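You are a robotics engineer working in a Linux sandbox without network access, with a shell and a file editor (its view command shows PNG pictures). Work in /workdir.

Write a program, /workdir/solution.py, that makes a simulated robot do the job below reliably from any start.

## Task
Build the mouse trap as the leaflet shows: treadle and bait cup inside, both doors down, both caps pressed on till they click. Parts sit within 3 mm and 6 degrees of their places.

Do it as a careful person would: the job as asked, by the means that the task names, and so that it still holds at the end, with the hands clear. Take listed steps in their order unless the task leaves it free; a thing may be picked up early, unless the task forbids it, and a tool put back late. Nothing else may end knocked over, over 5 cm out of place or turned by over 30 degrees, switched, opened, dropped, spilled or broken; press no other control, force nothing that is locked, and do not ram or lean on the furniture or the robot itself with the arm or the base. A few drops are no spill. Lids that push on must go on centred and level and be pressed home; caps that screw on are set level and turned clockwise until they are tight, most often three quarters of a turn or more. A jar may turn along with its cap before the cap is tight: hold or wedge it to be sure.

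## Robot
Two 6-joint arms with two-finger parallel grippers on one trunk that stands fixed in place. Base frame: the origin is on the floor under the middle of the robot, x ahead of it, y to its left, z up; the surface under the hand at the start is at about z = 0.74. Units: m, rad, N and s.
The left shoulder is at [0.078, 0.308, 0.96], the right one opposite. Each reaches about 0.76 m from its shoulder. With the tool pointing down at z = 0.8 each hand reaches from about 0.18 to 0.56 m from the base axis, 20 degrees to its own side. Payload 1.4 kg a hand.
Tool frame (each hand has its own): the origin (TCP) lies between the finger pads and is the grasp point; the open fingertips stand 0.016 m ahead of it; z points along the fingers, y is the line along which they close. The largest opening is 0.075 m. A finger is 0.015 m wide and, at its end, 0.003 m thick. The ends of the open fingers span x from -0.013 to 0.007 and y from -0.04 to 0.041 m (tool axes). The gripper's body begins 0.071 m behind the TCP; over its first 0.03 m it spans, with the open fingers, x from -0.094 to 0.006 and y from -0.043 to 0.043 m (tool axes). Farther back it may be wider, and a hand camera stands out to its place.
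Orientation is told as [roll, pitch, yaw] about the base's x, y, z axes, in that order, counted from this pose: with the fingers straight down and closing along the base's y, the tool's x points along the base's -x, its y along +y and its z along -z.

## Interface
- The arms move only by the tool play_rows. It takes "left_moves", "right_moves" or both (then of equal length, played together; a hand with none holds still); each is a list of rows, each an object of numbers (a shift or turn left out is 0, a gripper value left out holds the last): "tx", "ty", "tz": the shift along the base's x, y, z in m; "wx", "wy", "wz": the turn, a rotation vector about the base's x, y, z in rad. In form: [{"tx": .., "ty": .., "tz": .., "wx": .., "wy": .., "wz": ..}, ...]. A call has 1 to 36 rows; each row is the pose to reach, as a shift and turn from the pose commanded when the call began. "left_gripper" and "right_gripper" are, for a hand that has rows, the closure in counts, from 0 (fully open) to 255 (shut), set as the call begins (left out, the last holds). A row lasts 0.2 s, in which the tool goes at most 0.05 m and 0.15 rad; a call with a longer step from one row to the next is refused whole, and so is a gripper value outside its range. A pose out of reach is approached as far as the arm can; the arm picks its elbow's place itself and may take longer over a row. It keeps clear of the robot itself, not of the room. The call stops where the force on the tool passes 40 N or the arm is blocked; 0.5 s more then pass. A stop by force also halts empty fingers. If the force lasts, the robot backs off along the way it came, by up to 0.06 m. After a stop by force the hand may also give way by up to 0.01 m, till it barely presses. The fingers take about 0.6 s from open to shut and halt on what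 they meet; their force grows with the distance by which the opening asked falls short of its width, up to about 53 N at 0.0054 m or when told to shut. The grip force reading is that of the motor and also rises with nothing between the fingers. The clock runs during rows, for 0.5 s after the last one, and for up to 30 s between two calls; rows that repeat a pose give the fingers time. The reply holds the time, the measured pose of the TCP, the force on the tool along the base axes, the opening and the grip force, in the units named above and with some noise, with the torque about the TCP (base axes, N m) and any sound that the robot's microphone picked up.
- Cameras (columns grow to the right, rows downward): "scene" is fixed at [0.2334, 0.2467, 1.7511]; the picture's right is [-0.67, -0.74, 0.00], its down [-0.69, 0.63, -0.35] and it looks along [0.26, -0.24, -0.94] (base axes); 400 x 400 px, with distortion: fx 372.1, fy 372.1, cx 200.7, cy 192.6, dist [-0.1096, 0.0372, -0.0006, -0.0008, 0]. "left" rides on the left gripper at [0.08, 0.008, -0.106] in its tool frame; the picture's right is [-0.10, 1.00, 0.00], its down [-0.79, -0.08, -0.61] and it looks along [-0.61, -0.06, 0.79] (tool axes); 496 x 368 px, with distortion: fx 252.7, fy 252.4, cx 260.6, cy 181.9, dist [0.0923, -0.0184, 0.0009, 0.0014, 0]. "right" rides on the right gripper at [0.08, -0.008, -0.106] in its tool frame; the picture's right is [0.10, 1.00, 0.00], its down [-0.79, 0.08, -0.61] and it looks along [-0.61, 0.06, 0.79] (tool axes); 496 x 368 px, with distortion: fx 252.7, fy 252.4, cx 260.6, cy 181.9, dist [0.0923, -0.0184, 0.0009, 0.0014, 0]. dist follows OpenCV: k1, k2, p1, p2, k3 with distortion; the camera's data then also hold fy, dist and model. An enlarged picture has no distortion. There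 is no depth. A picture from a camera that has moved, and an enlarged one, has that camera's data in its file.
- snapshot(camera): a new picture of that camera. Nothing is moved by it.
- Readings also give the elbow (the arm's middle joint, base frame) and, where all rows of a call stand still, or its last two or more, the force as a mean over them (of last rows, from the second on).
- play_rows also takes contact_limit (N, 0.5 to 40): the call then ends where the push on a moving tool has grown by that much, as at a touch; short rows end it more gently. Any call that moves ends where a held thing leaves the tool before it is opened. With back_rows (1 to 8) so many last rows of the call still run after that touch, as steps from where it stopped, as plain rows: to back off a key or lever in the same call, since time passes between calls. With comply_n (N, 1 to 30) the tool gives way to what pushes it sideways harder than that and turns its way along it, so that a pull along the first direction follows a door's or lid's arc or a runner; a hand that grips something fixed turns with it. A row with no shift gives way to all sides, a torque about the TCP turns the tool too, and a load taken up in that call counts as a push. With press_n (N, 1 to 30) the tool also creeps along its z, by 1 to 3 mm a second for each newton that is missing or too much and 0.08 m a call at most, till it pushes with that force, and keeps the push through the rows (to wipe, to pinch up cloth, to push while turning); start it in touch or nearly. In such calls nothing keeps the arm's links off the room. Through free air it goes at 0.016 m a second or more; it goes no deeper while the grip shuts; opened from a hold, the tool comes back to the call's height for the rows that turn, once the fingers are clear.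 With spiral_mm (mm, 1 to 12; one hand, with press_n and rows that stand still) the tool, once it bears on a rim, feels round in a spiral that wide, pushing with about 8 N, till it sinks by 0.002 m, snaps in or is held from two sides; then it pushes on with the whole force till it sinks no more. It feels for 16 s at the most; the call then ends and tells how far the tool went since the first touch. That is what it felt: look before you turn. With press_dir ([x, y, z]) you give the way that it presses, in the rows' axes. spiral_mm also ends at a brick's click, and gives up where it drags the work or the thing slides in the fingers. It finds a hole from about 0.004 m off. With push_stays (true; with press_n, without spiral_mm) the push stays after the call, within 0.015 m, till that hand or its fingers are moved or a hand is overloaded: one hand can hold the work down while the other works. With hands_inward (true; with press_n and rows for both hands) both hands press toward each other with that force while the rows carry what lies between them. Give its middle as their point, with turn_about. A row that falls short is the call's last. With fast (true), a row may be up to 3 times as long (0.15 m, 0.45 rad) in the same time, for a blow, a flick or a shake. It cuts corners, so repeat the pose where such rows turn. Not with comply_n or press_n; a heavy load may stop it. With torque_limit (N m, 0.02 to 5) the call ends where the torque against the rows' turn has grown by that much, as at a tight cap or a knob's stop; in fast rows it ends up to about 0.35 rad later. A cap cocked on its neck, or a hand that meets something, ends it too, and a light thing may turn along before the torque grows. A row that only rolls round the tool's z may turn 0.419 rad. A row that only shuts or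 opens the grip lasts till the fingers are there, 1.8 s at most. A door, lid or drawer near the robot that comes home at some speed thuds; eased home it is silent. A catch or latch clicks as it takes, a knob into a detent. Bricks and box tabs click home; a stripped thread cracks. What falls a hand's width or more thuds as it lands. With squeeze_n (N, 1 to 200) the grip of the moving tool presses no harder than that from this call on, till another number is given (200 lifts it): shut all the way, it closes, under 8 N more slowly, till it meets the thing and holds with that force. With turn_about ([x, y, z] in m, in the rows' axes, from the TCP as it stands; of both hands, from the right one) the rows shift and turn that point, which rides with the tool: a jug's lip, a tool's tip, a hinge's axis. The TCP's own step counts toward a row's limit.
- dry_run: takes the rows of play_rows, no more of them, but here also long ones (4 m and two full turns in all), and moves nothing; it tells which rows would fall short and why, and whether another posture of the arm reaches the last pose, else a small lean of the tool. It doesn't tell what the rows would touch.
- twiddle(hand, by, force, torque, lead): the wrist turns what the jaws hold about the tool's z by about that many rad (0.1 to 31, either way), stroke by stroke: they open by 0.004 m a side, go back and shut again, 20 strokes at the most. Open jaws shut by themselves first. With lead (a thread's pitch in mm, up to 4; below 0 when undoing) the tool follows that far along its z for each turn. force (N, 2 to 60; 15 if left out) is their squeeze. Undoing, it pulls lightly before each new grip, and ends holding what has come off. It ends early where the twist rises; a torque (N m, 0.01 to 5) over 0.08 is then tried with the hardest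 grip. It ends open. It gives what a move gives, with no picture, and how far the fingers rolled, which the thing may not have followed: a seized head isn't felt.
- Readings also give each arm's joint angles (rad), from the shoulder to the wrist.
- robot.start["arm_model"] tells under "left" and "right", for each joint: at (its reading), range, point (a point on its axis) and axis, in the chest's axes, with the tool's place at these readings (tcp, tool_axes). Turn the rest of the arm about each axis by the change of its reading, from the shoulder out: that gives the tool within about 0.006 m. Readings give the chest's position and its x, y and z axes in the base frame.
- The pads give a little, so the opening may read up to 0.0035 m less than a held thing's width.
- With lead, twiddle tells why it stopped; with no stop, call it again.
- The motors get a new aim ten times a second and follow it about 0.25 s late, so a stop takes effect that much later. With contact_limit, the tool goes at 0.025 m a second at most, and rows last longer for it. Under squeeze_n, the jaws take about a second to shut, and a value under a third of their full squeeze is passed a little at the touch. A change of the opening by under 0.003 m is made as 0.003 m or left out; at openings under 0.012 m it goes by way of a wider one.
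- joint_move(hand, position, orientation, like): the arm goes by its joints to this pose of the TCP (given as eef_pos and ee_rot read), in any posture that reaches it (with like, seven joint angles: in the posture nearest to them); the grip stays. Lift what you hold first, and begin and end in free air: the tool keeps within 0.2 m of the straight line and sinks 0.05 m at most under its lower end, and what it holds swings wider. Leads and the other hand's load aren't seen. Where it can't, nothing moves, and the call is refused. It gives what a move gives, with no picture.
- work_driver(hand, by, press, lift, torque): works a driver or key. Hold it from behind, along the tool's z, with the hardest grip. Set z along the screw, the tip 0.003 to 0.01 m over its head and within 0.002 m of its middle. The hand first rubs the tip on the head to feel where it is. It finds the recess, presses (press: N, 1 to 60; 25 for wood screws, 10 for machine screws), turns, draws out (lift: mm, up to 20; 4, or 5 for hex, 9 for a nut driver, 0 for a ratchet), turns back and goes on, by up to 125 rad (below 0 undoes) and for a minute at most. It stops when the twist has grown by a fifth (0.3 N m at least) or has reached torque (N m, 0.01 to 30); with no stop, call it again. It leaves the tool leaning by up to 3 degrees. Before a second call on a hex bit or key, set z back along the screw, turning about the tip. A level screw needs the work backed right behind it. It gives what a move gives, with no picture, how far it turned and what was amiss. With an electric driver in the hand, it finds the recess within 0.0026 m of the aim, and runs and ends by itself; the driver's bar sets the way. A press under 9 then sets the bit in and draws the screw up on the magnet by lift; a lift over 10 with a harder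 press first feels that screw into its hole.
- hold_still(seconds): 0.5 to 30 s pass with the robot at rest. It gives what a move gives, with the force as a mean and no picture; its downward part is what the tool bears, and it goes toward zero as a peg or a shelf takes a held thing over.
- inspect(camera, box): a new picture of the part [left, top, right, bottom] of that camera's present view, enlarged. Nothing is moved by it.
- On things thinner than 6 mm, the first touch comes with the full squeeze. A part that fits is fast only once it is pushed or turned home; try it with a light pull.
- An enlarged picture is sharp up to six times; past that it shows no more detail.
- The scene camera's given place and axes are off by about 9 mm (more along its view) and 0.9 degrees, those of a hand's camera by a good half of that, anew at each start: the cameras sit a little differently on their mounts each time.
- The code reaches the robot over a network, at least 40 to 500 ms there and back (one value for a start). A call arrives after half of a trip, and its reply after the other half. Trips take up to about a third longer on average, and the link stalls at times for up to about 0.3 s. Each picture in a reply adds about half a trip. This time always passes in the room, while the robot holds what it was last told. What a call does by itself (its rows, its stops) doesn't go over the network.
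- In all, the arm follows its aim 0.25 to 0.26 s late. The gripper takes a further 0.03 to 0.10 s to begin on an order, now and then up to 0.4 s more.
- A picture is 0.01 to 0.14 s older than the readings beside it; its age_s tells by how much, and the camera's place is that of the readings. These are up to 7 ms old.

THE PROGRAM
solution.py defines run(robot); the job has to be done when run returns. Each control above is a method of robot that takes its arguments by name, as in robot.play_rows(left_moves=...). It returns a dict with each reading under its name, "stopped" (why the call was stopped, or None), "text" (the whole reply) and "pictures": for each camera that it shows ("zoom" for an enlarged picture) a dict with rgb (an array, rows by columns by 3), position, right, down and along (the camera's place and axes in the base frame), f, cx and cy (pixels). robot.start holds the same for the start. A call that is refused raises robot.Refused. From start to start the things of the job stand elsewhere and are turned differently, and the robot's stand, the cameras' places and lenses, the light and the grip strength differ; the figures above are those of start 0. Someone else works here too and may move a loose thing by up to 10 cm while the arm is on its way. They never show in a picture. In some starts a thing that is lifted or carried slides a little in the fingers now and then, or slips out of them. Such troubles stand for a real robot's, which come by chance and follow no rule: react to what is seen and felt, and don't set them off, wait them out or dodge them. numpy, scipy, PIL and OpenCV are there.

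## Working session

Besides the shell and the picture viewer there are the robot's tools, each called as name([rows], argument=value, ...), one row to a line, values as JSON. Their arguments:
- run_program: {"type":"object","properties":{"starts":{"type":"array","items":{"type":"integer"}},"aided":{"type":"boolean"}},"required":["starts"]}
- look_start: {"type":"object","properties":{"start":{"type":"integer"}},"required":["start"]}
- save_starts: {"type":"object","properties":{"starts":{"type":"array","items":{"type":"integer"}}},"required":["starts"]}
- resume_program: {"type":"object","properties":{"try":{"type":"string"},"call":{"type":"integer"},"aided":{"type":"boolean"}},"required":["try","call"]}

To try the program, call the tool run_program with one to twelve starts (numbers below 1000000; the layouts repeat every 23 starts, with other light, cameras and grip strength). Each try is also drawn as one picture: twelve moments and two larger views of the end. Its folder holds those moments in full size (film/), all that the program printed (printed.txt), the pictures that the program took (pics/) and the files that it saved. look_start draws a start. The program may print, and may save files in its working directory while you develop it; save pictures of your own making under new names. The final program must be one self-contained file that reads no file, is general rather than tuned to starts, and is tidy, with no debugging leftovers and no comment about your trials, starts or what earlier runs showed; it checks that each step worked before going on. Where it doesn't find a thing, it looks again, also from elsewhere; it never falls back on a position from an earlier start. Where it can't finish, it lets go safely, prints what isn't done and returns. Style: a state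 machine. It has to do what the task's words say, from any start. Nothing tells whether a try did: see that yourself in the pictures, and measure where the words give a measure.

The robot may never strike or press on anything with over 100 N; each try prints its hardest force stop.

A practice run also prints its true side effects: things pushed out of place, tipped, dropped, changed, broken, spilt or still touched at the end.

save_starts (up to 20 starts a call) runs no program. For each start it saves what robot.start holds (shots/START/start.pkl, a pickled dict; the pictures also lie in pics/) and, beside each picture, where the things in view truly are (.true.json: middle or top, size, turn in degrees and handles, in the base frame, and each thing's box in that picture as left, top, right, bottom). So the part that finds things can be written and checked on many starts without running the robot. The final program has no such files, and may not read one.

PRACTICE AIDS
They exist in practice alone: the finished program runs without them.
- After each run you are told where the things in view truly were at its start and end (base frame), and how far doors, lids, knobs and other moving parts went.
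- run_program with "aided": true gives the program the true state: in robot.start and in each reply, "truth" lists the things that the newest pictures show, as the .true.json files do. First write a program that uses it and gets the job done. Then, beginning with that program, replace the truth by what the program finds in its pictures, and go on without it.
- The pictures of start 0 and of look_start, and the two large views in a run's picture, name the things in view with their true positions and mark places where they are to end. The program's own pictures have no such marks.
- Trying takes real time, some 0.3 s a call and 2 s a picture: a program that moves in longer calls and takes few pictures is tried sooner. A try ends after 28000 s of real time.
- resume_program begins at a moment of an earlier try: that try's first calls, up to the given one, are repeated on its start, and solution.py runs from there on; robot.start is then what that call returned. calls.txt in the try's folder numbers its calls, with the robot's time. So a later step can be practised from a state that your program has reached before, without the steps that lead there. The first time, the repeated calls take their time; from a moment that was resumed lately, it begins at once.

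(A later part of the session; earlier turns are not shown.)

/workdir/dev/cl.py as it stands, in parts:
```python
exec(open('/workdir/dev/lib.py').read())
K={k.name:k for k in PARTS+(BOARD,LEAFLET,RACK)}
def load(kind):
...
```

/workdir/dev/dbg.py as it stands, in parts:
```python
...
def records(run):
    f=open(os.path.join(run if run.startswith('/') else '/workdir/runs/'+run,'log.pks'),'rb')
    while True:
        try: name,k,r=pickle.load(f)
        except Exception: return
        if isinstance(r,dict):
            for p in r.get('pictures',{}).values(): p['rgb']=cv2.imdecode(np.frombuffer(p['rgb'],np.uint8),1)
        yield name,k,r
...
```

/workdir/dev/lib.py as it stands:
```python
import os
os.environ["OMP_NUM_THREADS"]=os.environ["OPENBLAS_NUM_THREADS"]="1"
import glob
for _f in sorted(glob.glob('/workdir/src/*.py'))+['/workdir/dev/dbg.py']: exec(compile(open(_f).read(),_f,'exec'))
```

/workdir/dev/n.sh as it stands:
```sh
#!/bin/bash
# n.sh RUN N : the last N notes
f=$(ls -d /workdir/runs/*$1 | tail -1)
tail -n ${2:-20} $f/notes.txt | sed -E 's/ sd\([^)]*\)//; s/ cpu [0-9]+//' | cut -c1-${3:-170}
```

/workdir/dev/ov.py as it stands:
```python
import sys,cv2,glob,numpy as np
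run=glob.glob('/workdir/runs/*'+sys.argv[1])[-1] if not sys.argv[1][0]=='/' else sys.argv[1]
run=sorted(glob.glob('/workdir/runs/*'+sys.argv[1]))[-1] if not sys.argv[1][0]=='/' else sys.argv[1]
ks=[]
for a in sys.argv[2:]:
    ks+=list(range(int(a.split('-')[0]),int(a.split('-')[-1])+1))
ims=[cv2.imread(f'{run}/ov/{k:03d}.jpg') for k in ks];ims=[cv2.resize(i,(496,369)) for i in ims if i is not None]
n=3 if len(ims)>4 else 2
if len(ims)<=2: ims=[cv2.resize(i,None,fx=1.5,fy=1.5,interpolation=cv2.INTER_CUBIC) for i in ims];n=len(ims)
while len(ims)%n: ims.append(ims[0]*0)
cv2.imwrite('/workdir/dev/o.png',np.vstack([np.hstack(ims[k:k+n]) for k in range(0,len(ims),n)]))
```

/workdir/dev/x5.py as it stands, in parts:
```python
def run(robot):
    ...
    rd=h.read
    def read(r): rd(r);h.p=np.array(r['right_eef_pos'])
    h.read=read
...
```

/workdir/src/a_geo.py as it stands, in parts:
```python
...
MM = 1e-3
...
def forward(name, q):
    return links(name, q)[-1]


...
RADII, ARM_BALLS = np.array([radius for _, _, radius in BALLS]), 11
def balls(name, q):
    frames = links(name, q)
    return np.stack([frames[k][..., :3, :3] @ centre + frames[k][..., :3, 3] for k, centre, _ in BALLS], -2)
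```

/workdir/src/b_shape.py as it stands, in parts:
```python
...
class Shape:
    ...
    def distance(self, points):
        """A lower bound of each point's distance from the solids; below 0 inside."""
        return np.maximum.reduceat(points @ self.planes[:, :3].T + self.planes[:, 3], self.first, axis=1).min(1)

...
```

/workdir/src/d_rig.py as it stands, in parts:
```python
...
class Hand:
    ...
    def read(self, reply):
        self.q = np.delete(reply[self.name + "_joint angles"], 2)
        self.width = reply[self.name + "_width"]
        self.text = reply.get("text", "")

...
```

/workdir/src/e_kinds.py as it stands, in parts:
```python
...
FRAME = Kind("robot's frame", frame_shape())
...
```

```bash
cd /workdir; for s in 51 52 53 33; do echo == $s; grep -A40 "MOVE cap.*seat" runs/018_start$s/notes.txt | grep -q . ; grep -B2 -A1 " press " runs/018_start$s/notes.txt | grep -v "^--" | grep "press \|EXTRA\|STOP" | cut -c1-330;  grep -A22 "PRESS" runs/018_start$s/notes.txt | grep " off \|built" | cut -c1-150; done
```

```text
== 51
[557 720s]  press 12 time: 720.1 | left_eef_pos: [0.201, 0.4106, 1.0037] | left_ee_rot: [-0.013, -0.328, 0.639] | left_ft_force: [0.3, 0.7, -0.7] | left_mean force: [0.07, -0.02, -0.1] | left_wrist_torque: [0.0, 0.02, 0.01] | left_width: 0.0662 | left_finger_force: 0.0 | left_joint angles: [-0.679, -0.485, 0.0, 2.089, 1.211, 1.5
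[560 725s]  press 20 time: 725.1 | left_eef_pos: [0.201, 0.4106, 1.0037] | left_ee_rot: [-0.013, -0.328, 0.639] | left_ft_force: [0.5, 0.0, -0.3] | left_mean force: [0.15, 0.05, 0.02] | left_wrist_torque: [-0.02, 0.02, -0.02] | left_width: 0.0662 | left_finger_force: 0.1 | left_joint angles: [-0.679, -0.485, 0.0, 2.089, 1.211, 1
[563 731s]  press 30 time: 730.8 | left_eef_pos: [0.201, 0.4106, 1.0037] | left_ee_rot: [-0.013, -0.328, 0.639] | left_ft_force: [-0.1, 0.1, 0.4] | left_mean force: [0.03, 0.0, 0.04] | left_wrist_torque: [-0.01, -0.01, 0.0] | left_width: 0.0662 | left_finger_force: 0.0 | left_joint angles: [-0.679, -0.485, 0.0, 2.089, 1.211, 1.5
[607 787s] EXTRA {'heard': 'snap'}
[607 787s]  press 12 time: 786.8 | left_eef_pos: [0.201, 0.4105, 1.0037] | left_ee_rot: [-0.013, -0.328, 0.639] | left_ft_force: [-0.2, 0.3, 0.8] | left_mean force: [0.04, 0.15, 0.05] | left_wrist_torque: [0.01, 0.01, -0.01] | left_width: 0.0662 | left_finger_force: 0.1 | left_joint angles: [-0.679, -0.485, 0.0, 2.089, 1.211, 1.
[610 792s]  press 20 time: 791.9 | left_eef_pos: [0.201, 0.4105, 1.0037] | left_ee_rot: [-0.013, -0.328, 0.639] | left_ft_force: [0.1, -0.2, -0.2] | left_mean force: [-0.06, 0.04, 0.09] | left_wrist_torque: [0.01, 0.02, -0.01] | left_width: 0.0662 | left_finger_force: 0.1 | left_joint angles: [-0.679, -0.485, 0.0, 2.089, 1.211, 
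[613 796s]  press 30 time: 796.3 | left_eef_pos: [0.201, 0.4106, 1.0037] | left_ee_rot: [-0.013, -0.328, 0.639] | left_ft_force: [0.2, 0.8, -0.6] | left_mean force: [-0.11, -0.26, -0.09] | left_wrist_torque: [0.01, -0.01, -0.01] | left_width: 0.0662 | left_finger_force: 0.1 | left_joint angles: [-0.679, -0.485, 0.0, 2.089, 1.211
[559 720s]   off (0.21 0.48 0.67 | 0.08 -0.22 -0.21) side 0.52 up 0.68 F [-0.8, 0.3, 12.4]
[562 725s]   off (0.23 0.51 0.69 | 0.25 -0.28 -0.17) side 0.56 up 0.69 F [-1.5, -0.9, 20.5]
[565 731s]   off (0.35 0.59 0.66 | 0.59 -0.42 0.26) side 0.70 up 0.65 F [-2.4, -2.2, 29.0]
[570 738s]  built #177 q0.86 n79 d(0.36 -0.03 -0.09 | -0.14 0.28 -0.00) sd(0.5 0.1 0.5|0.5 0.6 0.5) (0.36 -0.03 -0.09 | -0.14 0.28 -0.00)
[609 787s]   off (0.62 0.06 -0.05 | 0.17 -0.27 0.46) side 0.62 up -0.05 F [0.1, 0.7, 11.4]
[612 792s]   off (0.54 -0.06 0.18 | 0.11 -0.51 0.43) side 0.55 up 0.17 F [-0.8, 0.4, 20.5]
[615 796s]   off (0.70 0.04 0.04 | 0.15 -0.74 0.50) side 0.70 up 0.02 F [-3.1, -1.8, 30.4]
[620 804s]  built #198 q0.91 n79 d(0.01 -0.08 0.22 | 0.05 0.28 0.00) sd(0.5 0.1 0.5|0.5 0.6 0.5) (0.01 -0.08 0.22 | 0.05 0.28 0.00)
== 52
[609 1053s]  press 12 time: 1052.6 | left_eef_pos: [0.1789, 0.4066, 0.9987] | left_ee_rot: [-0.012, -0.252, 0.696] | left_ft_force: [-0.4, 0.2, -0.1] | left_mean force: [0.08, 0.1, -0.03] | left_wrist_torque: [0.04, -0.01, 0.01] | left_width: 0.0224 | left_finger_force: 0.0 | left_joint angles: [-0.744, -0.49, 0.0, 2.103, 1.279,
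[612 1060s]  press 20 time: 1059.5 | left_eef_pos: [0.1789, 0.4066, 0.9987] | left_ee_rot: [-0.012, -0.252, 0.696] | left_ft_force: [-0.4, -1.2, -0.4] | left_mean force: [0.02, 0.12, -0.13] | left_wrist_torque: [0.04, -0.03, 0.05] | left_width: 0.0224 | left_finger_force: 0.1 | left_joint angles: [-0.744, -0.49, 0.0, 2.103, 1.27
[615 1066s]  press 30 time: 1065.9 | left_eef_pos: [0.1789, 0.4066, 0.9987] | left_ee_rot: [-0.012, -0.252, 0.696] | left_ft_force: [-1.3, -1.1, -0.6] | left_mean force: [0.05, -0.11, 0.02] | left_wrist_torque: [0.0, -0.03, 0.01] | left_width: 0.0224 | left_finger_force: 0.0 | left_joint angles: [-0.744, -0.49, 0.0, 2.103, 1.279
[661 1144s] EXTRA {'heard': 'snap'}
[661 1144s]  press 12 time: 1143.9 | left_eef_pos: [0.1789, 0.4064, 0.9987] | left_ee_rot: [-0.014, -0.249, 0.695] | left_ft_force: [1.0, -0.2, 0.2] | left_mean force: [0.06, 0.15, 0.09] | left_wrist_torque: [0.05, 0.0, 0.02] | left_width: 0.0224 | left_finger_force: 0.1 | left_joint angles: [-0.744, -0.49, 0.0, 2.103, 1.279, 1.
[664 1150s]  press 20 time: 1150.3 | left_eef_pos: [0.1789, 0.4064, 0.9987] | left_ee_rot: [-0.014, -0.249, 0.695] | left_ft_force: [-0.7, 0.3, 0.7] | left_mean force: [-0.01, 0.02, 0.02] | left_wrist_torque: [0.01, -0.01, -0.01] | left_width: 0.0224 | left_finger_force: 0.0 | left_joint angles: [-0.744, -0.49, 0.0, 2.103, 1.279
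[667 1156s]  press 30 time: 1156.3 | left_eef_pos: [0.1789, 0.4064, 0.9987] | left_ee_rot: [-0.014, -0.249, 0.695] | left_ft_force: [0.4, 0.1, -0.8] | left_mean force: [-0.18, 0.03, 0.0] | left_wrist_torque: [0.01, -0.04, -0.01] | left_width: 0.0224 | left_finger_force: 0.0 | left_joint angles: [-0.744, -0.49, 0.0, 2.103, 1.279,
[611 1053s]   off (0.83 0.00 0.03 | 0.34 -0.41 0.11) side 0.83 up 0.02 F [-1.9, -1.0, 12.3]
[614 1060s]   off (0.85 -0.04 0.02 | 0.45 -0.56 0.23) side 0.85 up 0.02 F [-1.0, -0.6, 21.7]
[617 1066s]   off (0.94 -0.04 -0.00 | 0.64 -0.87 0.53) side 0.94 up -0.02 F [-1.1, -2.4, 29.5]
[622 1076s]  built #188 q0.80 n65 d(0.86 -0.04 -0.48 | 0.09 0.48 -0.00) sd(0.7 0.1 0.6|0.6 0.7 0.5) (0.86 -0.04 -0.48 | 0.09 0.48 -0.00)
[663 1144s]   off (0.89 -0.18 -0.73 | 0.08 -0.34 0.08) side 0.90 up -0.74 F [-0.8, 0.5, 11.5]
[666 1150s]   off (0.93 -0.19 -0.64 | 0.16 -0.59 0.15) side 0.95 up -0.65 F [-1.3, 0.2, 19.5]
[669 1156s]   off (1.01 -0.15 -0.69 | 0.24 -0.93 0.21) side 1.01 up -0.71 F [-4.2, -0.8, 28.2]
[674 1165s]  built #210 q0.85 n65 d(0.50 -0.13 -0.60 | 0.25 0.55 0.00) sd(0.6 0.1 0.6|0.5 0.7 0.5) (0.50 -0.13 -0.60 | 0.25 0.55 0.00)
== 53
[631 816s]  press 12 time: 816.3 | left_eef_pos: [0.1987, 0.407, 1.002] | left_ee_rot: [-0.021, -0.332, 0.733] | left_ft_force: [-0.3, 0.2, 0.5] | left_mean force: [0.07, 0.02, 0.08] | left_wrist_torque: [0.0, -0.01, 0.02] | left_width: 0.035 | left_finger_force: 0.0 | left_joint angles: [-0.674, -0.508, 0.0, 2.108, 1.21, 1.569,
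[634 822s]  press 20 time: 822.1 | left_eef_pos: [0.1987, 0.407, 1.002] | left_ee_rot: [-0.021, -0.332, 0.733] | left_ft_force: [0.0, 0.7, 0.3] | left_mean force: [0.04, 0.26, 0.01] | left_wrist_torque: [-0.01, -0.03, 0.0] | left_width: 0.035 | left_finger_force: 0.0 | left_joint angles: [-0.674, -0.508, 0.0, 2.108, 1.21, 1.569,
[637 827s]  press 30 time: 826.8 | left_eef_pos: [0.1987, 0.407, 1.002] | left_ee_rot: [-0.021, -0.332, 0.733] | left_ft_force: [-0.5, -0.5, 0.6] | left_mean force: [-0.16, -0.02, 0.16] | left_wrist_torque: [0.0, 0.02, -0.01] | left_width: 0.035 | left_finger_force: 0.1 | left_joint angles: [-0.674, -0.508, 0.0, 2.108, 1.21, 1.5
[684 886s]  press 12 time: 885.8 | left_eef_pos: [0.1987, 0.407, 1.002] | left_ee_rot: [-0.021, -0.332, 0.733] | left_ft_force: [0.1, 0.7, -0.4] | left_mean force: [-0.05, 0.1, -0.01] | left_wrist_torque: [0.01, 0.02, -0.02] | left_width: 0.035 | left_finger_force: 0.1 | left_joint angles: [-0.674, -0.508, 0.0, 2.108, 1.21, 1.56
[687 891s]  press 20 time: 890.7 | left_eef_pos: [0.1987, 0.407, 1.002] | left_ee_rot: [-0.021, -0.332, 0.733] | left_ft_force: [-0.2, 0.1, 0.1] | left_mean force: [0.0, -0.08, 0.05] | left_wrist_torque: [-0.04, 0.01, -0.03] | left_width: 0.035 | left_finger_force: 0.1 | left_joint angles: [-0.674, -0.508, 0.0, 2.108, 1.21, 1.56
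[690 895s]  press 30 time: 895.4 | left_eef_pos: [0.1987, 0.407, 1.002] | left_ee_rot: [-0.021, -0.332, 0.733] | left_ft_force: [-0.1, 0.0, -0.4] | left_mean force: [-0.14, 0.07, 0.0] | left_wrist_torque: [0.0, 0.0, -0.02] | left_width: 0.035 | left_finger_force: 0.1 | left_joint angles: [-0.674, -0.508, 0.0, 2.108, 1.21, 1.569,
[633 816s]   off (-0.36 0.00 0.52 | 0.16 -0.44 -0.17) side 0.35 up 0.53 F [-0.9, -0.1, 11.5]
[636 822s]   off (-0.30 -0.20 0.41 | 0.33 -0.49 0.09) side 0.36 up 0.42 F [-1.0, 0.4, 21.1]
[639 827s]   off (-0.33 -0.10 0.43 | 0.49 -0.74 0.26) side 0.33 up 0.44 F [-1.9, -0.2, 28.3]
[644 834s]  built #187 q0.82 n80 d(0.16 -0.15 -0.07 | 0.08 0.20 0.01) sd(0.6 0.1 0.6|0.5 0.6 0.5) (0.16 -0.15 -0.07 | 0.08 0.20 0.01)
[686 886s]   off (-0.14 -0.90 1.30 | 0.07 -0.14 0.26) side 0.91 up 1.30 F [-1.6, -0.1, 10.0]
[689 891s]   off (-0.15 -0.85 1.28 | 0.18 -0.33 0.30) side 0.86 up 1.28 F [-1.3, 0.7, 20.0]
[692 895s]   off (-0.12 -0.93 1.35 | 0.14 -0.71 0.27) side 0.93 up 1.35 F [-3.0, 0.0, 28.9]
[697 902s]  built #210 q0.86 n79 d(0.36 -0.33 -0.03 | 0.16 0.47 0.01) sd(0.5 0.1 0.6|0.5 0.6 0.5) (0.36 -0.33 -0.03 | 0.16 0.47 0.01)
== 33
[587 753s]  press 12 time: 752.9 | left_eef_pos: [0.1926, 0.415, 1.0052] | left_ee_rot: [0.012, -0.316, 0.681] | left_ft_force: [0.1, 0.1, 0.3] | left_mean force: [0.04, -0.11, 0.04] | left_wrist_torque: [-0.01, 0.02, -0.03] | left_width: 0.0261 | left_finger_force: 0.0 | left_joint angles: [-0.707, -0.487, 0.0, 2.082, 1.232, 1.
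[590 757s]  press 20 time: 757.4 | left_eef_pos: [0.1926, 0.415, 1.0052] | left_ee_rot: [0.012, -0.316, 0.681] | left_ft_force: [0.6, 0.1, 0.1] | left_mean force: [0.05, -0.11, 0.0] | left_wrist_torque: [0.0, -0.02, -0.03] | left_width: 0.0261 | left_finger_force: 0.0 | left_joint angles: [-0.707, -0.487, 0.0, 2.082, 1.232, 1.57
[593 762s]  press 30 time: 762.1 | left_eef_pos: [0.1926, 0.415, 1.0052] | left_ee_rot: [0.012, -0.316, 0.681] | left_ft_force: [0.0, -0.1, 0.5] | left_mean force: [-0.03, 0.04, -0.06] | left_wrist_torque: [0.0, 0.02, -0.02] | left_width: 0.0261 | left_finger_force: 0.1 | left_joint angles: [-0.707, -0.487, 0.0, 2.082, 1.232, 1.
[647 831s] EXTRA {'heard': 'snap'}
[647 831s]  press 12 time: 831.3 | left_eef_pos: [0.1925, 0.415, 1.0052] | left_ee_rot: [0.012, -0.314, 0.681] | left_ft_force: [-0.2, -0.4, -0.7] | left_mean force: [-0.12, -0.04, -0.12] | left_wrist_torque: [0.05, -0.03, 0.02] | left_width: 0.0261 | left_finger_force: 0.0 | left_joint angles: [-0.707, -0.487, 0.0, 2.082, 1.232
[650 837s]  press 20 time: 836.9 | left_eef_pos: [0.1925, 0.415, 1.0052] | left_ee_rot: [0.012, -0.314, 0.681] | left_ft_force: [1.0, 0.4, -0.1] | left_mean force: [-0.03, 0.02, -0.15] | left_wrist_torque: [0.0, -0.04, 0.03] | left_width: 0.0261 | left_finger_force: 0.1 | left_joint angles: [-0.707, -0.487, 0.0, 2.082, 1.232, 1.
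[589 753s]   off (0.11 -0.13 0.60 | 0.06 -0.05 0.04) side 0.17 up 0.60 F [-0.3, -0.6, 14.5]
[592 757s]   off (0.16 -0.08 0.60 | 0.36 -0.19 0.20) side 0.18 up 0.60 F [-1.4, -0.1, 19.6]
[595 762s]   off (0.19 -0.05 0.58 | 0.60 -0.39 0.46) side 0.20 up 0.58 F [-3.4, -0.5, 27.8]
[600 770s]  built #180 q0.75 n80 d(0.28 -0.08 0.03 | -0.09 0.32 -0.00) sd(0.4 0.1 0.5|0.5 0.6 0.5) (0.28 -0.08 0.03 | -0.09 0.32 -0.00)
[649 831s]   off (-0.26 0.34 0.76 | -0.00 5.25 0.87) side 0.44 up 0.76 F [0.8, -5.1, 12.5]
```

View /workdir/runs/018_start52/film.png

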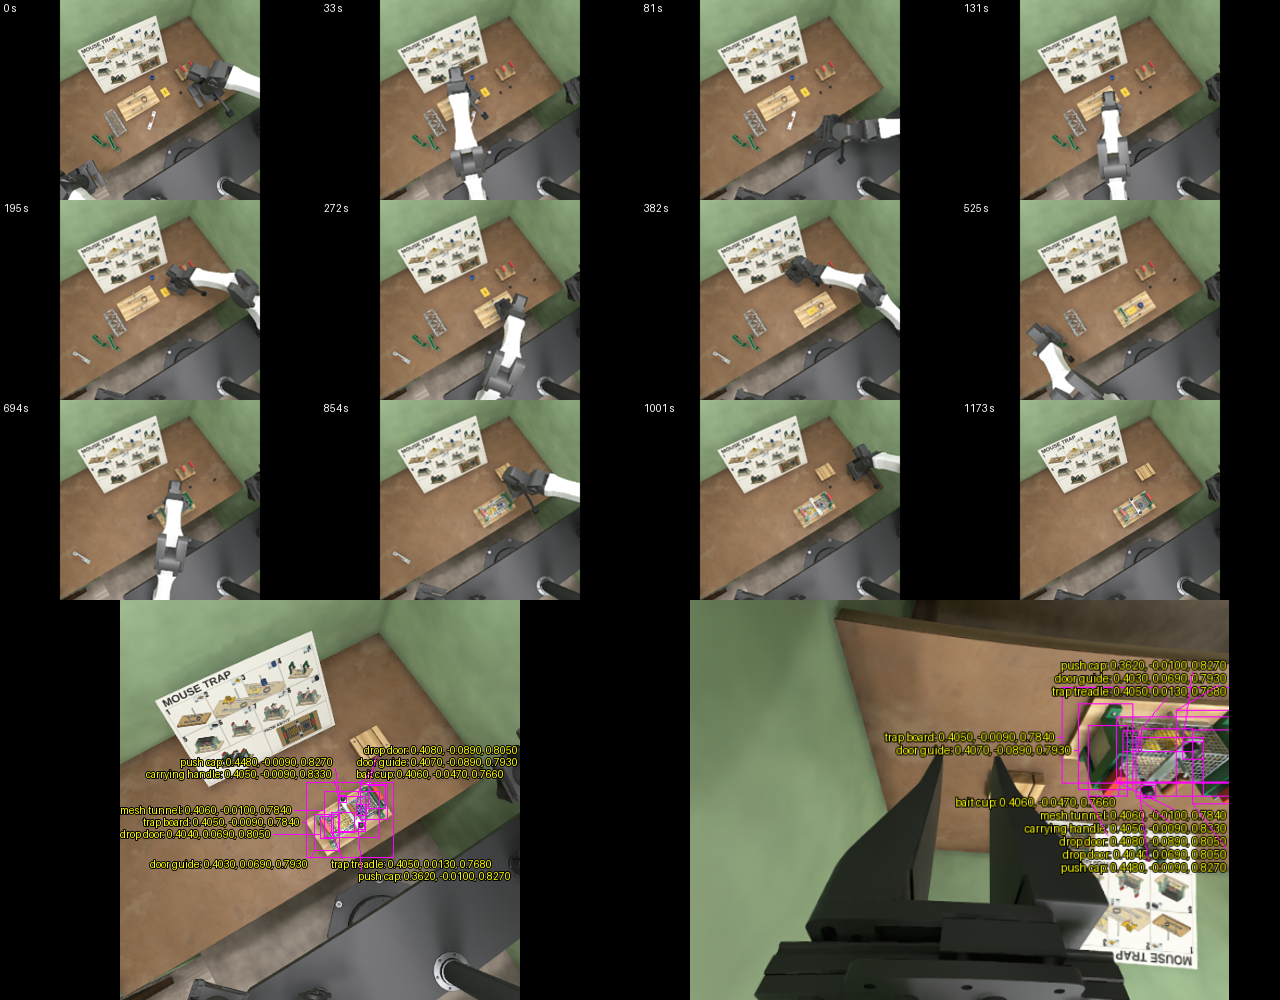

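```bash
cd /workdir; for s in 51 52 53 33; do echo == $s; awk '/MOVE cap.*seat/{f=1} f' runs/018_start$s/notes.txt | grep "EXTRA\|STOP\|descend\|MOVE\|INSERT\|PRESS" | cut -c1-170; done; grep -h EXTRA runs/018*/notes.txt | sed 's/.*EXTRA//' | sort | uniq -c
python - <<'EOF'
exec(open('/workdir/dev/lib.py').read())
for i,(n,k,r) in enumerate(records('018_start33')):
    if i in (647,650): print(i,r['text'][r['text'].index('right_eef'):], '\n')
EOF
dev/n.sh start33 16 | cut -c1-150
```

```text
== 51
[521 671s] MOVE cap right lean 12 w15 cost 0.0 0.0 [ 0.4058 -0.2275] -> seat
[534 692s]  descend 0.8 (-0.10 -0.00 0.85 | -0.01 -0.38 -0.37) lags [-0.4, -0.3, -0.6, 0.3, 0.3, 0.4, 0.4, 0.8] F [-0.2, -0.1, 1.1]
[549 710s] INSERT cpu 103
[554 716s] EXTRA {'heard': 'snap'}
[554 716s]  descend 1.7 (-0.92 -0.18 1.70 | 0.01 0.06 0.01) lags [-0.2, -0.2, 0.4, -1.5, -0.9, -1.2, -0.6, 1.7] F [-0.8, -0.2, 9.1]
[556 716s] PRESS cpu 104
[571 741s] MOVE cap right lean 12 w15 cost 0.0 0.0 [0.3651 0.0714] -> seat
[584 761s]  descend 0.7 (-0.04 0.08 0.70 | 0.08 -0.07 -0.09) lags [0.8, -0.7, 0.1, -1.2, -0.7, -0.4, -0.4, 0.7] F [-0.1, -0.1, 0.1]
[599 777s] INSERT cpu 118
[604 782s]  descend 3.2 (-0.77 0.18 3.16 | -0.09 0.07 -0.46) lags [0.4, 0.4, 0.7, -0.2, -0.2, -0.7, -0.5, 3.2] F [0.8, 0.5, 9.1]
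[606 782s] PRESS cpu 119
[607 787s] EXTRA {'heard': 'snap'}
== 52
[568 977s] MOVE cap right lean 12 w15 cost 0.0 0.0 [ 0.423  -0.3261] -> seat
[586 1011s]  descend 0.1 (-0.28 -1.38 0.09 | -0.29 0.11 0.01) lags [0.6, 0.0, 0.0, -0.1, -0.2, -1.0, 0.5, 0.1] F [-0.2, 0.6, 0.3]
[601 1037s] INSERT cpu 118
[606 1046s] EXTRA {'heard': 'snap'}
[606 1046s]  descend 2.8 (0.14 0.84 2.80 | -0.42 -0.26 -0.14) lags [-0.5, 0.0, 1.1, 0.9, 0.9, 1.2, 1.6, 2.8] F [-0.4, -0.5, 3.1]
[608 1046s] PRESS cpu 120
[623 1080s] MOVE cap right lean 12 w15 cost 0.0 0.3 [ 0.4658 -0.1742] -> seat
[638 1108s]  descend 1.1 (0.39 -0.50 1.05 | -0.15 -0.17 0.09) lags [-0.1, -1.3, -0.2, 0.5, -0.1, 0.7, 0.9, 1.1] F [-0.3, 0.0, 0.6]
[653 1130s] INSERT cpu 134
[658 1138s]  descend 3.2 (0.02 0.50 3.22 | -0.02 0.05 -0.34) lags [1.0, -1.7, -0.0, -0.1, -0.1, 0.7, 0.3, 3.2] F [-0.6, -1.0, 4.8]
[660 1138s] PRESS cpu 134
[661 1144s] EXTRA {'heard': 'snap'}
== 53
[593 767s] MOVE cap right lean 12 w15 cost 0.0 0.0 [ 0.3276 -0.2564] -> seat
[608 788s]  descend -0.5 (-1.69 0.68 -0.52 | -0.12 0.31 -0.12) lags [-0.5, -1.6, -1.3, -1.4, -1.0, -0.0, -0.6, -0.5] F [-0.8, 0.4, 0.4]
[623 805s] INSERT cpu 107
[628 812s] EXTRA {'heard': 'snap'}
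[628 812s]  descend 3.2 (0.40 0.69 3.23 | -0.17 -0.01 0.27) lags [-0.7, 0.0, 0.7, 0.4, 1.0, 0.7, 0.5, 3.2] F [-0.4, -1.0, 9.8]
[630 812s] PRESS cpu 108
[645 837s] MOVE cap right lean 12 w15 cost 0.0 0.0 [ 0.3557 -0.2859] -> seat
[658 856s]  descend -1.3 (-0.39 -0.02 -1.30 | 0.04 0.10 0.01) lags [0.4, -1.6, -0.8, -0.3, -0.1, -0.6, -1.1, -1.3] F [0.0, -0.3, 0.2]
[676 875s] INSERT cpu 120
[681 881s] EXTRA {'heard': 'snap'}
[681 881s]  descend 2.9 (-0.55 -0.30 2.89 | -0.04 0.02 -0.09) lags [1.5, -0.9, -0.8, -1.0, 0.2, -0.4, 0.9, 2.9] F [-0.9, -0.2, 8.6]
[683 881s] PRESS cpu 121
== 33
[549 697s] MOVE cap right lean 12 w15 cost 0.0 0.0 [ 0.2489 -0.1382] -> seat
[564 724s]  descend -0.9 (0.87 1.04 -0.88 | -0.21 -0.24 -0.04) lags [0.3, -0.6, 1.0, 0.4, 0.1, 0.7, -0.4, -0.9] F [-0.1, 0.3, 0.0]
[579 742s] INSERT cpu 99
[584 748s] EXTRA {'heard': 'snap'}
[584 748s]  descend 2.5 (0.40 -0.33 2.54 | -0.03 -0.16 -0.08) lags [-1.8, 1.3, 0.5, 0.4, 0.4, 0.5, -0.3, 2.5] F [-0.2, 0.1, 11.4]
[586 748s] PRESS cpu 99
[601 772s] MOVE cap right lean 36 w15 cost 1.2 1.5 [ 0.1696 -0.2677] -> seat
[606 784s] EXTRA {'right hand out of reach, approached as far as the arm can': "row 8 (row 8: the arm would meet the robot's body; short by 0.004 m and 0.0 rad)"}
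[608 786s] EXTRA {'right hand out of reach, approached as far as the arm can': "row 1 (row 1: the arm would meet the robot's body; short by 0.01 m and 0.017 rad)"}
[610 787s] EXTRA {'right hand out of reach, approached as far as the arm can': "row 1 (row 1: the arm would meet the robot's body; short by 0.009 m and 0.017 rad)"}
[612 788s] EXTRA {'right hand out of reach, approached as far as the arm can': "row 1 (row 1: the arm would meet the robot's body; short by 0.01 m and 0.017 rad)"}
[614 789s] EXTRA {'right hand out of reach, approached as far as the arm can': "row 1 (row 1: the arm would meet the robot's body; short by 0.004 m and 0.017 rad)"}
[617 792s] EXTRA {'the right forearm leant on something, up to 5 N': ''}
[618 793s] EXTRA {'the right forearm leant on something, up to 9 N': ''}
[624 799s]  descend -0.6 (2.53 -0.46 -0.64 | 0.40 0.43 0.09) lags [-1.6, -4.7, -2.6, -2.0, -1.0, -1.9, -1.9, -0.6] F [1.0, -0.2, 2.9]
[639 820s] INSERT cpu 111
[644 827s]  descend 3.0 (0.13 2.15 3.04 | -0.07 1.00 -0.30) lags [1.9, -0.4, -1.6, -1.1, 0.2, 1.5, 1.1, 3.0] F [0.7, 0.6, 1.4]
[646 827s] PRESS cpu 112
[647 831s] EXTRA {'heard': 'snap'}
      8  {'heard': 'snap'}
      1  {'heard': 'thud'}
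      1  {'right hand out of reach, approached as far as the arm can': "row 1 (row 1: the arm would meet the robot's body; short by 0.004 m and 0.017 rad)"}
      1  {'right hand out of reach, approached as far as the arm can': "row 1 (row 1: the arm would meet the robot's body; short by 0.009 m and 0.017 rad)"}
      2  {'right hand out of reach, approached as far as the arm can': "row 1 (row 1: the arm would meet the robot's body; short by 0.01 m and 0.017 rad)"}
      1  {'right hand out of reach, approached as far as the arm can': "row 8 (row 8: the arm would meet the robot's body; short by 0.004 m and 0.0 rad)"}
      1  {'the right forearm leant on something, up to 5 N': ''}
      1  {'the right forearm leant on something, up to 9 N': ''}
647 right_eef_pos: [0.4099, -0.138, 0.8327]
right_ee_rot: [0.068, 0.712, -1.153]
right_ft_force: [0.8, -5.1, 12.5]
right_mean force: [-0.05, -4.39, 10.75]
right_wrist_torque: [-0.09, -0.04, 0.03]
right_width: 0.0135
right_finger_force: 59.7
right_joint angles: [0.07, 0.785, 0.0, 1.637, 0.927, 0.881, 1.173]
right_elbow: [0.2659, -0.2861, 1.1471]
right joints allow a turn about the tool's z of: [0.873, -3.316]
chest position: [-0.0001, 0.0001, 0.9599]
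chest axes: [[1.0, 0.0, 0.0001], [0.0, 1.0, 0.0001], [-0.0001, -0.0001, 1.0]]
heard: snap 

650 right_eef_pos: [0.4073, -0.1319, 0.8313]
right_ee_rot: [0.07, 0.792, -1.167]
right_ft_force: [0.1, -7.4, 19.9]
right_mean force: [0.35, -6.72, 18.38]
right_wrist_torque: [-0.14, -0.06, 0.09]
right_width: 0.0135
right_finger_force: 59.3
right_joint angles: [0.066, 0.817, 0.0, 1.644, 0.916, 0.805, 1.168]
right_elbow: [0.2721, -0.286, 1.1411]
right joints allow a turn about the tool's z of: [0.873, -3.316]
chest position: [-0.0002, -0.0, 0.9599]
chest axes: [[1.0, 0.0, 0.0003], [0.0, 1.0, 0.0001], [-0.0003, -0.0001, 1.0]] 

[644 827s]  descend 3.0 (0.13 2.15 3.04 | -0.07 1.00 -0.30) lags [1.9, -0.4, -1.6, -1.1, 0.2, 1.5, 1.1, 3.0] F [0.7, 0.6, 1.4]
[646 827s]  held #195 q0.96 n42 d(0.13 -0.03 0.12 | -0.11 -0.02 0.00) w13.5  truth[-6.2  1.4 -2.1] yaw-1
[646 827s]  board #196 q0.71 n780 d(-0.84 3.48 -0.55 | -0.80 0.21 -2.08) chi-1  truth[-5.7  0.6 -0.7] yaw0
[646 827s]   off (0.37 -0.12 1.65 | 0.21 1.89 2.20) side 0.36 up 1.66 F [0.7, 0.6, 1.4]
[646 827s] PRESS
[647 831s] EXTRA {'heard': 'snap'}
[647 831s]  press 12 time: 831.3 | left_eef_pos: [0.1925, 0.415, 1.0052] | left_ee_rot: [0.012, -0.314, 0.681] | left_ft_force: [-0.2, -0.4, -0.7] | l
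[649 831s]  held #197 q0.93 n35 d(1.98 -0.04 3.52 | -0.09 4.76 0.00) w13.5  truth[-6.9  3.1 -4.9] yaw0
[649 831s]  board #198 q0.70 n639 d(-0.84 5.64 -3.17 | -1.19 0.20 -1.79) chi-1  truth[-6.6  1.8 -3.3] yaw0
[649 831s]   off (-0.26 0.34 0.76 | -0.00 5.25 0.87) side 0.44 up 0.76 F [0.8, -5.1, 12.5]
[650 837s]  press 20 time: 836.9 | left_eef_pos: [0.1925, 0.415, 1.0052] | left_ee_rot: [0.012, -0.314, 0.681] | left_ft_force: [1.0, 0.4, -0.1] | lef
[652 837s]  held #199 q0.97 n35 d(0.75 0.02 1.02 | -0.02 -3.25 -0.00) w13.5  truth[-6.8  2.1 -6. ] yaw0
[652 837s]  board #200 q0.38 n599 d(-1.38 5.16 -1.17 | -0.17 0.35 -0.41) chi-1 FAIL
[652 837s] TROUBLE the board is not seen
[652 837s] RECOVER
[652 837s] GIVE_UP
```

```bash
cd /workdir; cat > /tmp/t.py <<'EOF'
exec(open('/workdir/dev/lib.py').read())
def jac(n,q):
    T=forward(n,q);J=np.zeros((6,6))
    for k in range(6):
        U=forward(n,q+1e-6*np.eye(6)[k]);J[:3,k]=(U[:3,3]-T[:3,3])/1e-6;J[3:,k]=Rotation.from_matrix(U[:3,:3]@T[:3,:3].T).as_rotvec()/1e-6
    return J
def raw(run):
    f=open(run+'/log.pks','rb')
    while True:
        try: yield pickle.load(f)
        except Exception: return
allD=[]
for run in sorted(glob.glob('/workdir/runs/01[78]_*')):
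    prev=None;D=[]
    for name,k,r in raw(run):
        if not isinstance(r,dict) or name!='play_rows': continue
        n='left' if 'left_moves' in k else 'right'
        q=np.delete(r[n+'_joint angles'],2);W=np.r_[r.get(n+'_mean force',r[n+'_ft_force']),r[n+'_wrist_torque']]
        if prev and prev[0]==n and len(k)==1 and len(k[n+'_moves'])<=3 and not r['stopped'] and abs(W[2]-prev[2][2])>2.5:
            w=k[n+'_moves'][-1];d=np.array([w[a] for a in('tx','ty','tz','wx','wy','wz')]);J=jac(n,q)
            D.append(np.r_[np.linalg.solve(J,d)-(q-prev[1]),-J.T@(W-prev[2])])
        prev=n,q,W
    D=np.array(D)
    if len(D)>3:
        allD.append(D);print(run[-11:],len(D),(D[:,6:]**2).sum(0)/(D[:,:6]*D[:,6:]).sum(0))
D=np.vstack(allD);print(len(D),(D[:,6:]**2).sum(0)/(D[:,:6]*D[:,6:]).sum(0),(D[:,:6]*D[:,6:]).sum(0)/(D[:,:6]**2).sum(0));print(D.std(0))
for i,(n,k,r) in enumerate(raw('/workdir/runs/018_start33')):
    if i in (606,608,614,617,618,619,624):
        q=np.delete(r['right_joint angles'],2);B=balls('right',q)
        print(i,q,forward('right',q)[:3,3],np.round((FRAME.shape.distance(B)-RADII)/MM))
EOF
python /tmp/t.py
```

```text
017_start33 7 [ 419.2392  545.3981 1171.2863   90.3526  -74.9526  -55.769 ]
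017_start46 10 [-7906.4367   404.0241   458.5403    47.9344    99.77     -98.6504]
017_start47 24 [-2109.6179   434.0827  7571.078     79.3397  -641.8638   -71.9691]
018_start33 16 [-304.5588  491.9888 2537.0336  128.1959  296.6787  280.5398]
018_start47 17 [-1818.2134   431.2228  2068.4437   124.8543    94.8844    36.7272]
018_start48 20 [-970.9178  462.7926  552.8203   82.7245 -754.1934  153.1706]
018_start49 17 [1716.2131  519.3726  505.1187  567.6923  236.8238  195.7469]
018_start50 15 [121720.8148    420.4802   1695.544    -710.1775  -1430.9297   -559.15  ]
018_start51 25 [-1119.1041   548.6126   479.9445   399.3663   293.8939  1385.9734]
018_start52 27 [-3299.454    540.3224   872.0032   102.4801   154.4197  -211.4093]
018_start53 25 [-2452.4171   695.6262   274.0473   271.9967   755.4973  -355.0551]
203 [-2779.3811   493.7791   665.6002   131.5049   343.712  -4560.3352] [-21.8401 390.0935 136.4058  11.1794   8.2685  -0.1421]
[0.0013 0.0062 0.0051 0.0102 0.0025 0.0023 0.3303 2.6782 1.5505 0.388  0.1341 0.0594]
606 [0.127 0.572 2.246 0.955 1.494 0.047] [ 0.1779 -0.27    0.8013] [-70. -18.  41.  91. 145. 155. 150. 169. 131. 148. 105.  81.  56.  20. -11.  48.]
608 [0.127 0.572 2.246 0.955 1.494 0.047] [ 0.1779 -0.27    0.8013] [-70. -18.  41.  91. 145. 155. 150. 169. 131. 148. 105.  81.  56.  20. -11.  48.]
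614 [0.127 0.572 2.246 0.955 1.494 0.047] [ 0.1779 -0.27    0.8013] [-70. -18.  41.  91. 145. 155. 150. 169. 131. 148. 105.  81.  56.  20. -11.  48.]
617 [0.131 0.616 2.248 0.894 1.492 0.051] [ 0.1799 -0.2687  0.7862] [-70. -20.  37.  86. 138. 145. 158. 160. 133. 148. 105.  82.  57.  21.  -9.  40.]
618 [0.129 0.641 2.241 0.867 1.492 0.052] [ 0.1829 -0.2686  0.7785] [-70. -21.  35.  83. 135. 147. 162. 154. 135. 149. 107.  84.  60.  23.  -6.  32.]
619 [0.131 0.658 2.246 0.862 1.492 0.052] [ 0.1786 -0.2689  0.7762] [-70. -22.  34.  81. 132. 151. 165. 150. 135. 148. 105.  81.  56.  20. -11.  30.]
624 [0.131 0.74  2.238 0.796 1.492 0.054] [ 0.177  -0.269   0.7557] [-70. -23.  26.  71. 118. 167. 177. 129. 139. 148. 104.  80.  55.  19. -12.   9.]
```

```bash
cd /workdir; for s in 47 48 49 50; do echo == $s; dev/n.sh 018_start$s 17 150; done
```

```text
== 47
[347 580s]  built #107 q0.81 n283 d(0.15 0.40 -0.36 | -0.05 -0.02 -0.34) (0.15 0.40 -0.36 | -0.05 -0.02 -0.34)
[348 585s]  forget guide
[348 585s] PLAN
[348 585s] MOVE tunnel left lean 21 w56 cost 1.9 0.7 [0.608  0.3833] -> seat
[348 585s] APPROACH
[349 592s]  grip 75.0 -> 74.8
[352 596s]  loose #108 q0.60 n382 d(1.12 0.15 -1.00 | -0.13 -0.29 0.08)  truth[11.1  8.9 -1.3] yaw0
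[352 596s] GRASP
[353 601s]  settle (0.54 -0.90 2.07 | -0.04 0.07 0.29) looks 0
[354 601s]  loose #109 q0.53 n348 d(-1.00 1.05 0.63 | 0.93 0.30 0.03)  truth[11.  11.5 -1.7] yaw0
[355 604s]  settle (0.74 -0.23 0.47 | -0.31 0.13 -0.37) looks 1
[356 604s]  loose #110 q0.51 n348 d(-1.11 1.66 0.59 | 1.45 0.34 0.08)  truth[11.1 12.1 -1.5] yaw0
[363 615s]  descend 0.2 (-1.07 0.56 0.19 | 0.24 -0.26 -0.18) lags [0.5, -1.0, -0.8, -1.3, -0.7, -1.0, -0.7, 0.2] F [-0.7, 0.4, 0.1]
[364 617s]  grip 0.0 -> 59.2
[364 617s] TROUBLE the fingers do not hold the tunnel as they should
[364 617s] RECOVER
[364 617s] GIVE_UP
== 48
[335 542s]  grip 75.0 -> 75.1
[338 545s]  loose #99 q0.57 n334 d(-1.61 -0.18 -0.78 | -0.19 1.09 0.12)  truth[11.5 10.  -1. ] yaw-1
[338 545s] PLAN
[338 545s] MOVE tunnel left lean 48 w56 cost 3.0 1.6 [0.5964 0.4058] -> seat
[338 545s] APPROACH
[339 554s]  grip 75.0 -> 75.1
[342 555s]  loose #100 q0.58 n218 d(-1.11 0.39 0.10 | 0.37 0.18 -0.07)  truth[11.9  5.7 -1.4] yaw-1
[342 555s] GRASP
[343 561s]  settle (0.53 0.67 3.76 | 0.35 -0.38 -0.56) looks 0
[344 561s]  loose #101 q0.60 n239 d(0.72 -0.19 -0.49 | 0.13 0.46 -0.32)  truth[11.9 -1.2 -1.5] yaw-0
[345 564s]  settle (0.39 -1.16 -0.03 | 0.14 0.42 0.29) looks 1
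[346 564s]  loose #102 q0.62 n254 d(1.20 0.00 -0.33 | 0.28 0.38 -0.03)  truth[12.  -1.9 -1.7] yaw-0
[353 574s]  descend -0.6 (0.55 0.58 -0.60 | -0.04 0.37 0.33) lags [-0.0, -0.2, -0.1, -0.6, -1.4, -0.9, -0.4, -0.6] F [0.1, -0.1, 0.6]
[354 576s]  grip 0.0 -> 58.6
[354 576s] TROUBLE the fingers do not hold the tunnel as they should
[354 576s] RECOVER
[354 576s] GIVE_UP
== 49
[358 522s]  grip 58.2 -> 58.4
[361 525s]  loose #108 q0.73 n146 d(0.63 -0.57 -0.43 | -0.83 -0.23 0.02)  truth[13.6 22.1 -0.4] yaw2
[361 525s] GRASP
[362 530s]  settle (1.06 0.77 0.61 | 0.06 -0.25 -0.04) looks 0
[363 530s]  loose #109 q0.68 n122 d(-2.23 -1.25 -0.10 | 0.07 0.50 0.70)  truth[15.6 20.6 -0.1] yaw3
[364 532s]  settle (-0.68 0.25 -1.81 | -0.14 0.32 0.05) looks 1
[365 532s]  loose #110 q0.66 n122 d(-0.50 1.03 -1.00 | 0.25 0.29 -0.15)  truth[14.8 19.9 -1. ] yaw2
[375 543s]  descend 2.0 (-0.12 0.76 2.02 | 0.33 0.16 -0.15) lags [0.8, 1.3, 1.3, 2.3, 1.8, 1.6, 1.8, 2.0] F [-0.4, -0.5, 1.1]
[376 545s]  grip 0.0 -> 38.9
[376 545s] LIFT
[378 549s]  held #111 q0.73 n109 d(0.60 0.33 0.18 | 0.17 0.30 -0.34) w38.9  truth[15.1 17.  -0.4] yaw3
[378 549s] CARRY
[379 552s] STOP stopped in row 11 (right hand): the held thing left the tool; the commanded pose is now the measured one
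[379 552s] EXTRA {'heard': 'thud'}
[379 552s] TROUBLE the arm was stopped
[379 552s] RECOVER
[379 552s] GIVE_UP
== 50
[277 361s]  built #89 q0.82 n296 d(0.29 0.52 -0.35 | 0.23 -0.17 -0.21) (0.29 0.52 -0.35 | 0.23 -0.17 -0.21)
[278 363s]  forget guide
[278 363s] PLAN
[278 363s] MOVE tunnel left lean 47 w56 cost 3.1 1.2 [0.7401 0.2351] -> seat
[278 363s] APPROACH
[279 370s]  grip 75.0 -> 75.0
[282 372s]  loose #90 q0.88 n211 d(0.00 0.09 0.02 | 0.10 -0.07 0.01)  truth[-9.6  6.7 -3.4] yaw1
[282 372s] GRASP
[283 377s]  settle (-0.40 -0.85 -0.66 | -0.13 -0.24 -0.03) looks 0
[284 377s]  loose #91 q0.67 n261 d(-0.53 0.13 -0.37 | 0.01 0.47 0.14)  truth[ 3.5  3.1 -5.3] yaw1
[285 380s]  settle (-5.95 1.01 -16.00 | 0.84 1.71 -0.24) looks 1
[286 380s]  loose #92 q0.20 n257 d(-0.59 1.15 -1.02 | -0.21 -0.18 -0.18) FAIL
[286 380s] WITHDRAW
[287 382s] STOP stopped in row 1 (left hand): the force on the tool passed its limit at 40 N (the readings are from after the 
[287 382s] TROUBLE the arm was stopped
[287 382s] RECOVER
[287 382s] GIVE_UP
```

```bash
cd /workdir; python dev/ov.py 018_start50 90-92; cp dev/o.png /tmp/a.png; python dev/ov.py 018_start47 108-110; cp dev/o.png /tmp/b.png; python - <<'EOF'
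import cv2,numpy as np
a=cv2.imread('/tmp/a.png');b=cv2.imread('/tmp/b.png')
f=lambda a:np.hstack([a[:369],a[369:,:496]])
cv2.imwrite('/workdir/dev/o.png',np.vstack([f(a),f(b)]))
exec(open('/workdir/dev/lib.py').read())
for i,(n,k,r) in enumerate(records('018_start50')):
    if i in (279,283,285,287): print(i,np.delete(r['left_joint angles'],2),r['left_eef_pos'],r['left_ft_force'],r['stopped'],r['left_wrist_torque'])
EOF
grep -n "loose\|grip " runs/018_start50/notes.txt | tail -22 | cut -c1-140
```

```text
279 [0.787 0.656 1.159 0.934 1.817 0.663] [0.4192, -0.0396, 0.9314] [0.3, -0.7, 0.1] None [0.01, 0.0, 0.02]
283 [ 0.07   1.182  0.799  0.29   1.377 -0.365] [0.7274, 0.2367, 0.8321] [1.4, -0.5, 0.2] None [0.01, 0.02, 0.02]
285 [ 0.079  1.436  0.332  0.565  1.401 -0.361] [0.736, 0.2335, 0.8103] [-8.8, 1.3, -1.3] None [0.02, -0.04, 0.0]
287 [ 0.072  1.422  0.454  0.531  1.36  -0.34 ] [0.7197, 0.2319, 0.7774] [-27.5, 2.5, -1.5] stopped in row 1 (left hand): the force on the tool passed its limit at 40 N (the readings are from after the stop); the commanded pose is now the measured one [-0.05, 0.0, -0.03]
122:[156 210s]  grip 35.0 -> 34.0
123:[159 213s]  loose #52 q0.74 n278 d(-0.79 0.60 -2.50 | -0.10 0.19 0.27) sd(0.1 0.7 0.7|0.4 0.1 0.1)  truth[-11.6   7.3  -2.5] yaw0
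126:[161 217s]  loose #53 q0.75 n344 d(-1.32 -1.47 -2.75 | -0.49 0.38 0.46) sd(0.1 0.3 0.4|0.2 0.1 0.1)  truth[-12.2   8.8  -2.8] yaw1
128:[163 219s]  loose #54 q0.79 n348 d(0.17 -0.04 -3.16 | -0.53 0.40 0.07) sd(0.1 0.2 0.4|0.2 0.1 0.1)  truth[-12.3   8.7  -3.2] yaw1
130:[171 228s]  grip 0.0 -> 15.2
140:[189 252s]  grip 35.0 -> 35.0
141:[192 255s]  loose #58 q0.77 n320 d(-0.51 -0.06 0.10 | -0.18 0.07 0.45) sd(0.1 0.3 0.6|0.2 0.1 0.1)  truth[-9.2  3.1  0.1] yaw1
145:[194 263s]  grip 35.0 -> 35.0
146:[197 268s]  loose #59 q0.75 n341 d(-1.32 0.99 2.91 | 0.03 0.81 -0.10) sd(0.1 0.3 0.6|0.2 0.1 0.1)  truth[-8.1  5.8  2.9] yaw1
149:[199 271s]  loose #60 q0.73 n368 d(1.29 -1.16 0.66 | -0.03 0.65 -0.03) sd(0.1 0.2 0.3|0.2 0.1 0.1)  truth[-9.2  4.6  0.7] yaw1
151:[207 281s]  grip 0.0 -> 15.0
176:[230 305s]  grip 26.0 -> 26.0
185:[236 316s]  grip 35.0 -> 35.0
186:[239 319s]  loose #74 q0.71 n196 d(-3.48 -0.16 -2.04 | -0.36 0.47 0.65) sd(0.2 1.0 0.8|0.4 0.1 0.1)  truth[-9.8  6.9 -2. ] yaw0
189:[241 323s]  loose #75 q0.78 n297 d(0.21 1.93 -1.53 | -0.04 0.25 -0.14) sd(0.1 0.6 0.4|0.2 0.1 0.1)  truth[-8.2  6.2 -1.5] yaw0
191:[243 325s]  loose #76 q0.79 n299 d(0.33 0.37 -1.45 | 0.04 0.14 0.05) sd(0.1 0.6 0.3|0.2 0.1 0.1)  truth[-8.   5.8 -1.5] yaw0
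193:[251 334s]  grip 0.0 -> 15.0
218:[274 359s]  grip 26.0 -> 26.0
227:[279 370s]  grip 75.0 -> 75.0
228:[282 372s]  loose #90 q0.88 n211 d(0.00 0.09 0.02 | 0.10 -0.07 0.01) sd(0.6 0.3 0.3|0.3 0.1 0.1)  truth[-9.6  6.7 -3.4] yaw1
231:[284 377s]  loose #91 q0.67 n261 d(-0.53 0.13 -0.37 | 0.01 0.47 0.14) sd(0.2 0.1 0.1|0.1 0.1 0.1)  truth[ 3.5  3.1 -5.3] yaw1
233:[286 380s]  loose #92 q0.20 n257 d(-0.59 1.15 -1.02 | -0.21 -0.18 -0.18) sd(0.3 0.1 0.1|0.2 0.1 0.1) FAIL
```

View /workdir/dev/o.png

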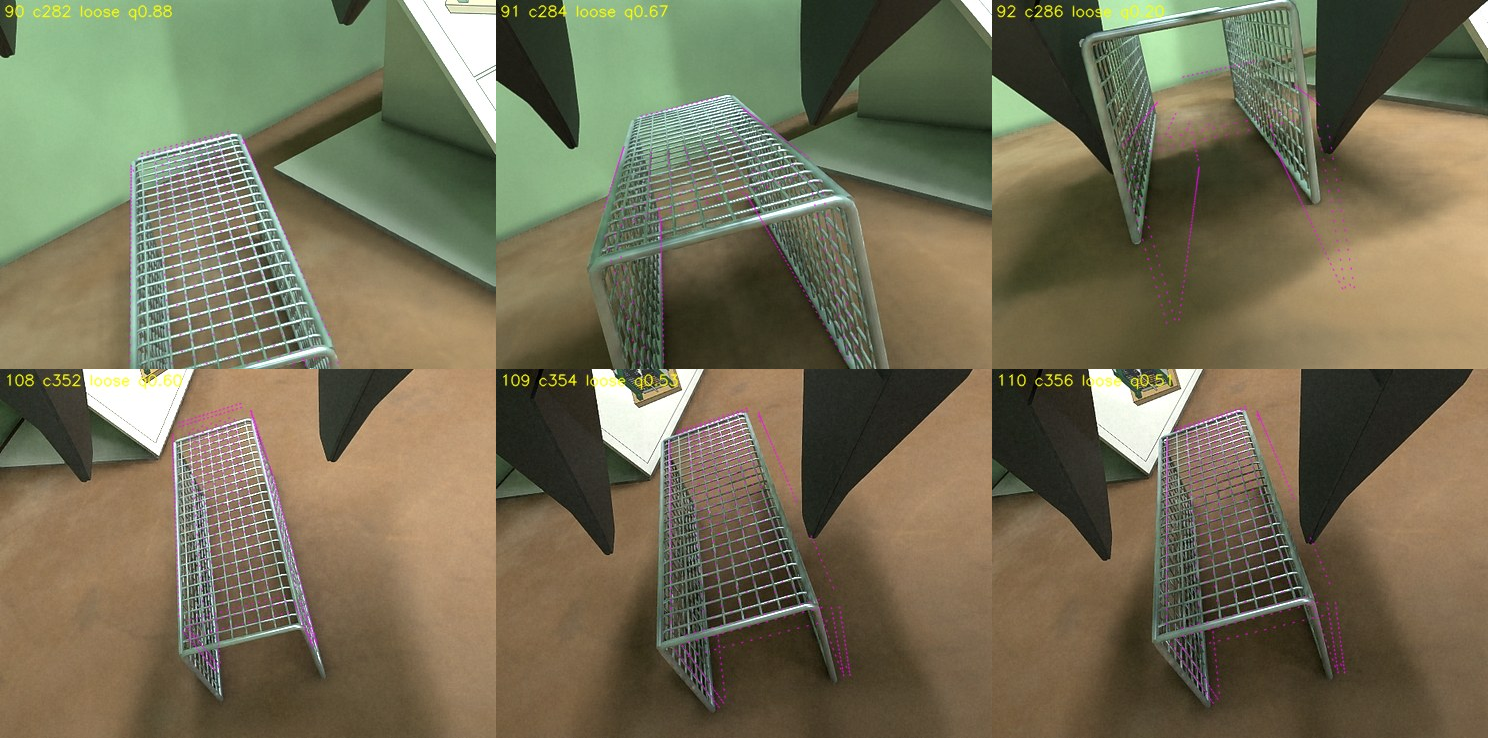

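```bash
cd /workdir; (for s in 33 47 48 49; do python dev/rp.py 018_start$s | tail -1; done) & (for s in 50 51 52 53; do python dev/rp.py 018_start$s | tail -1; done; python dev/rp.py 017_start47 | tail -1); wait
```

```text
50
113
112
64
58
125
62
122
81
```

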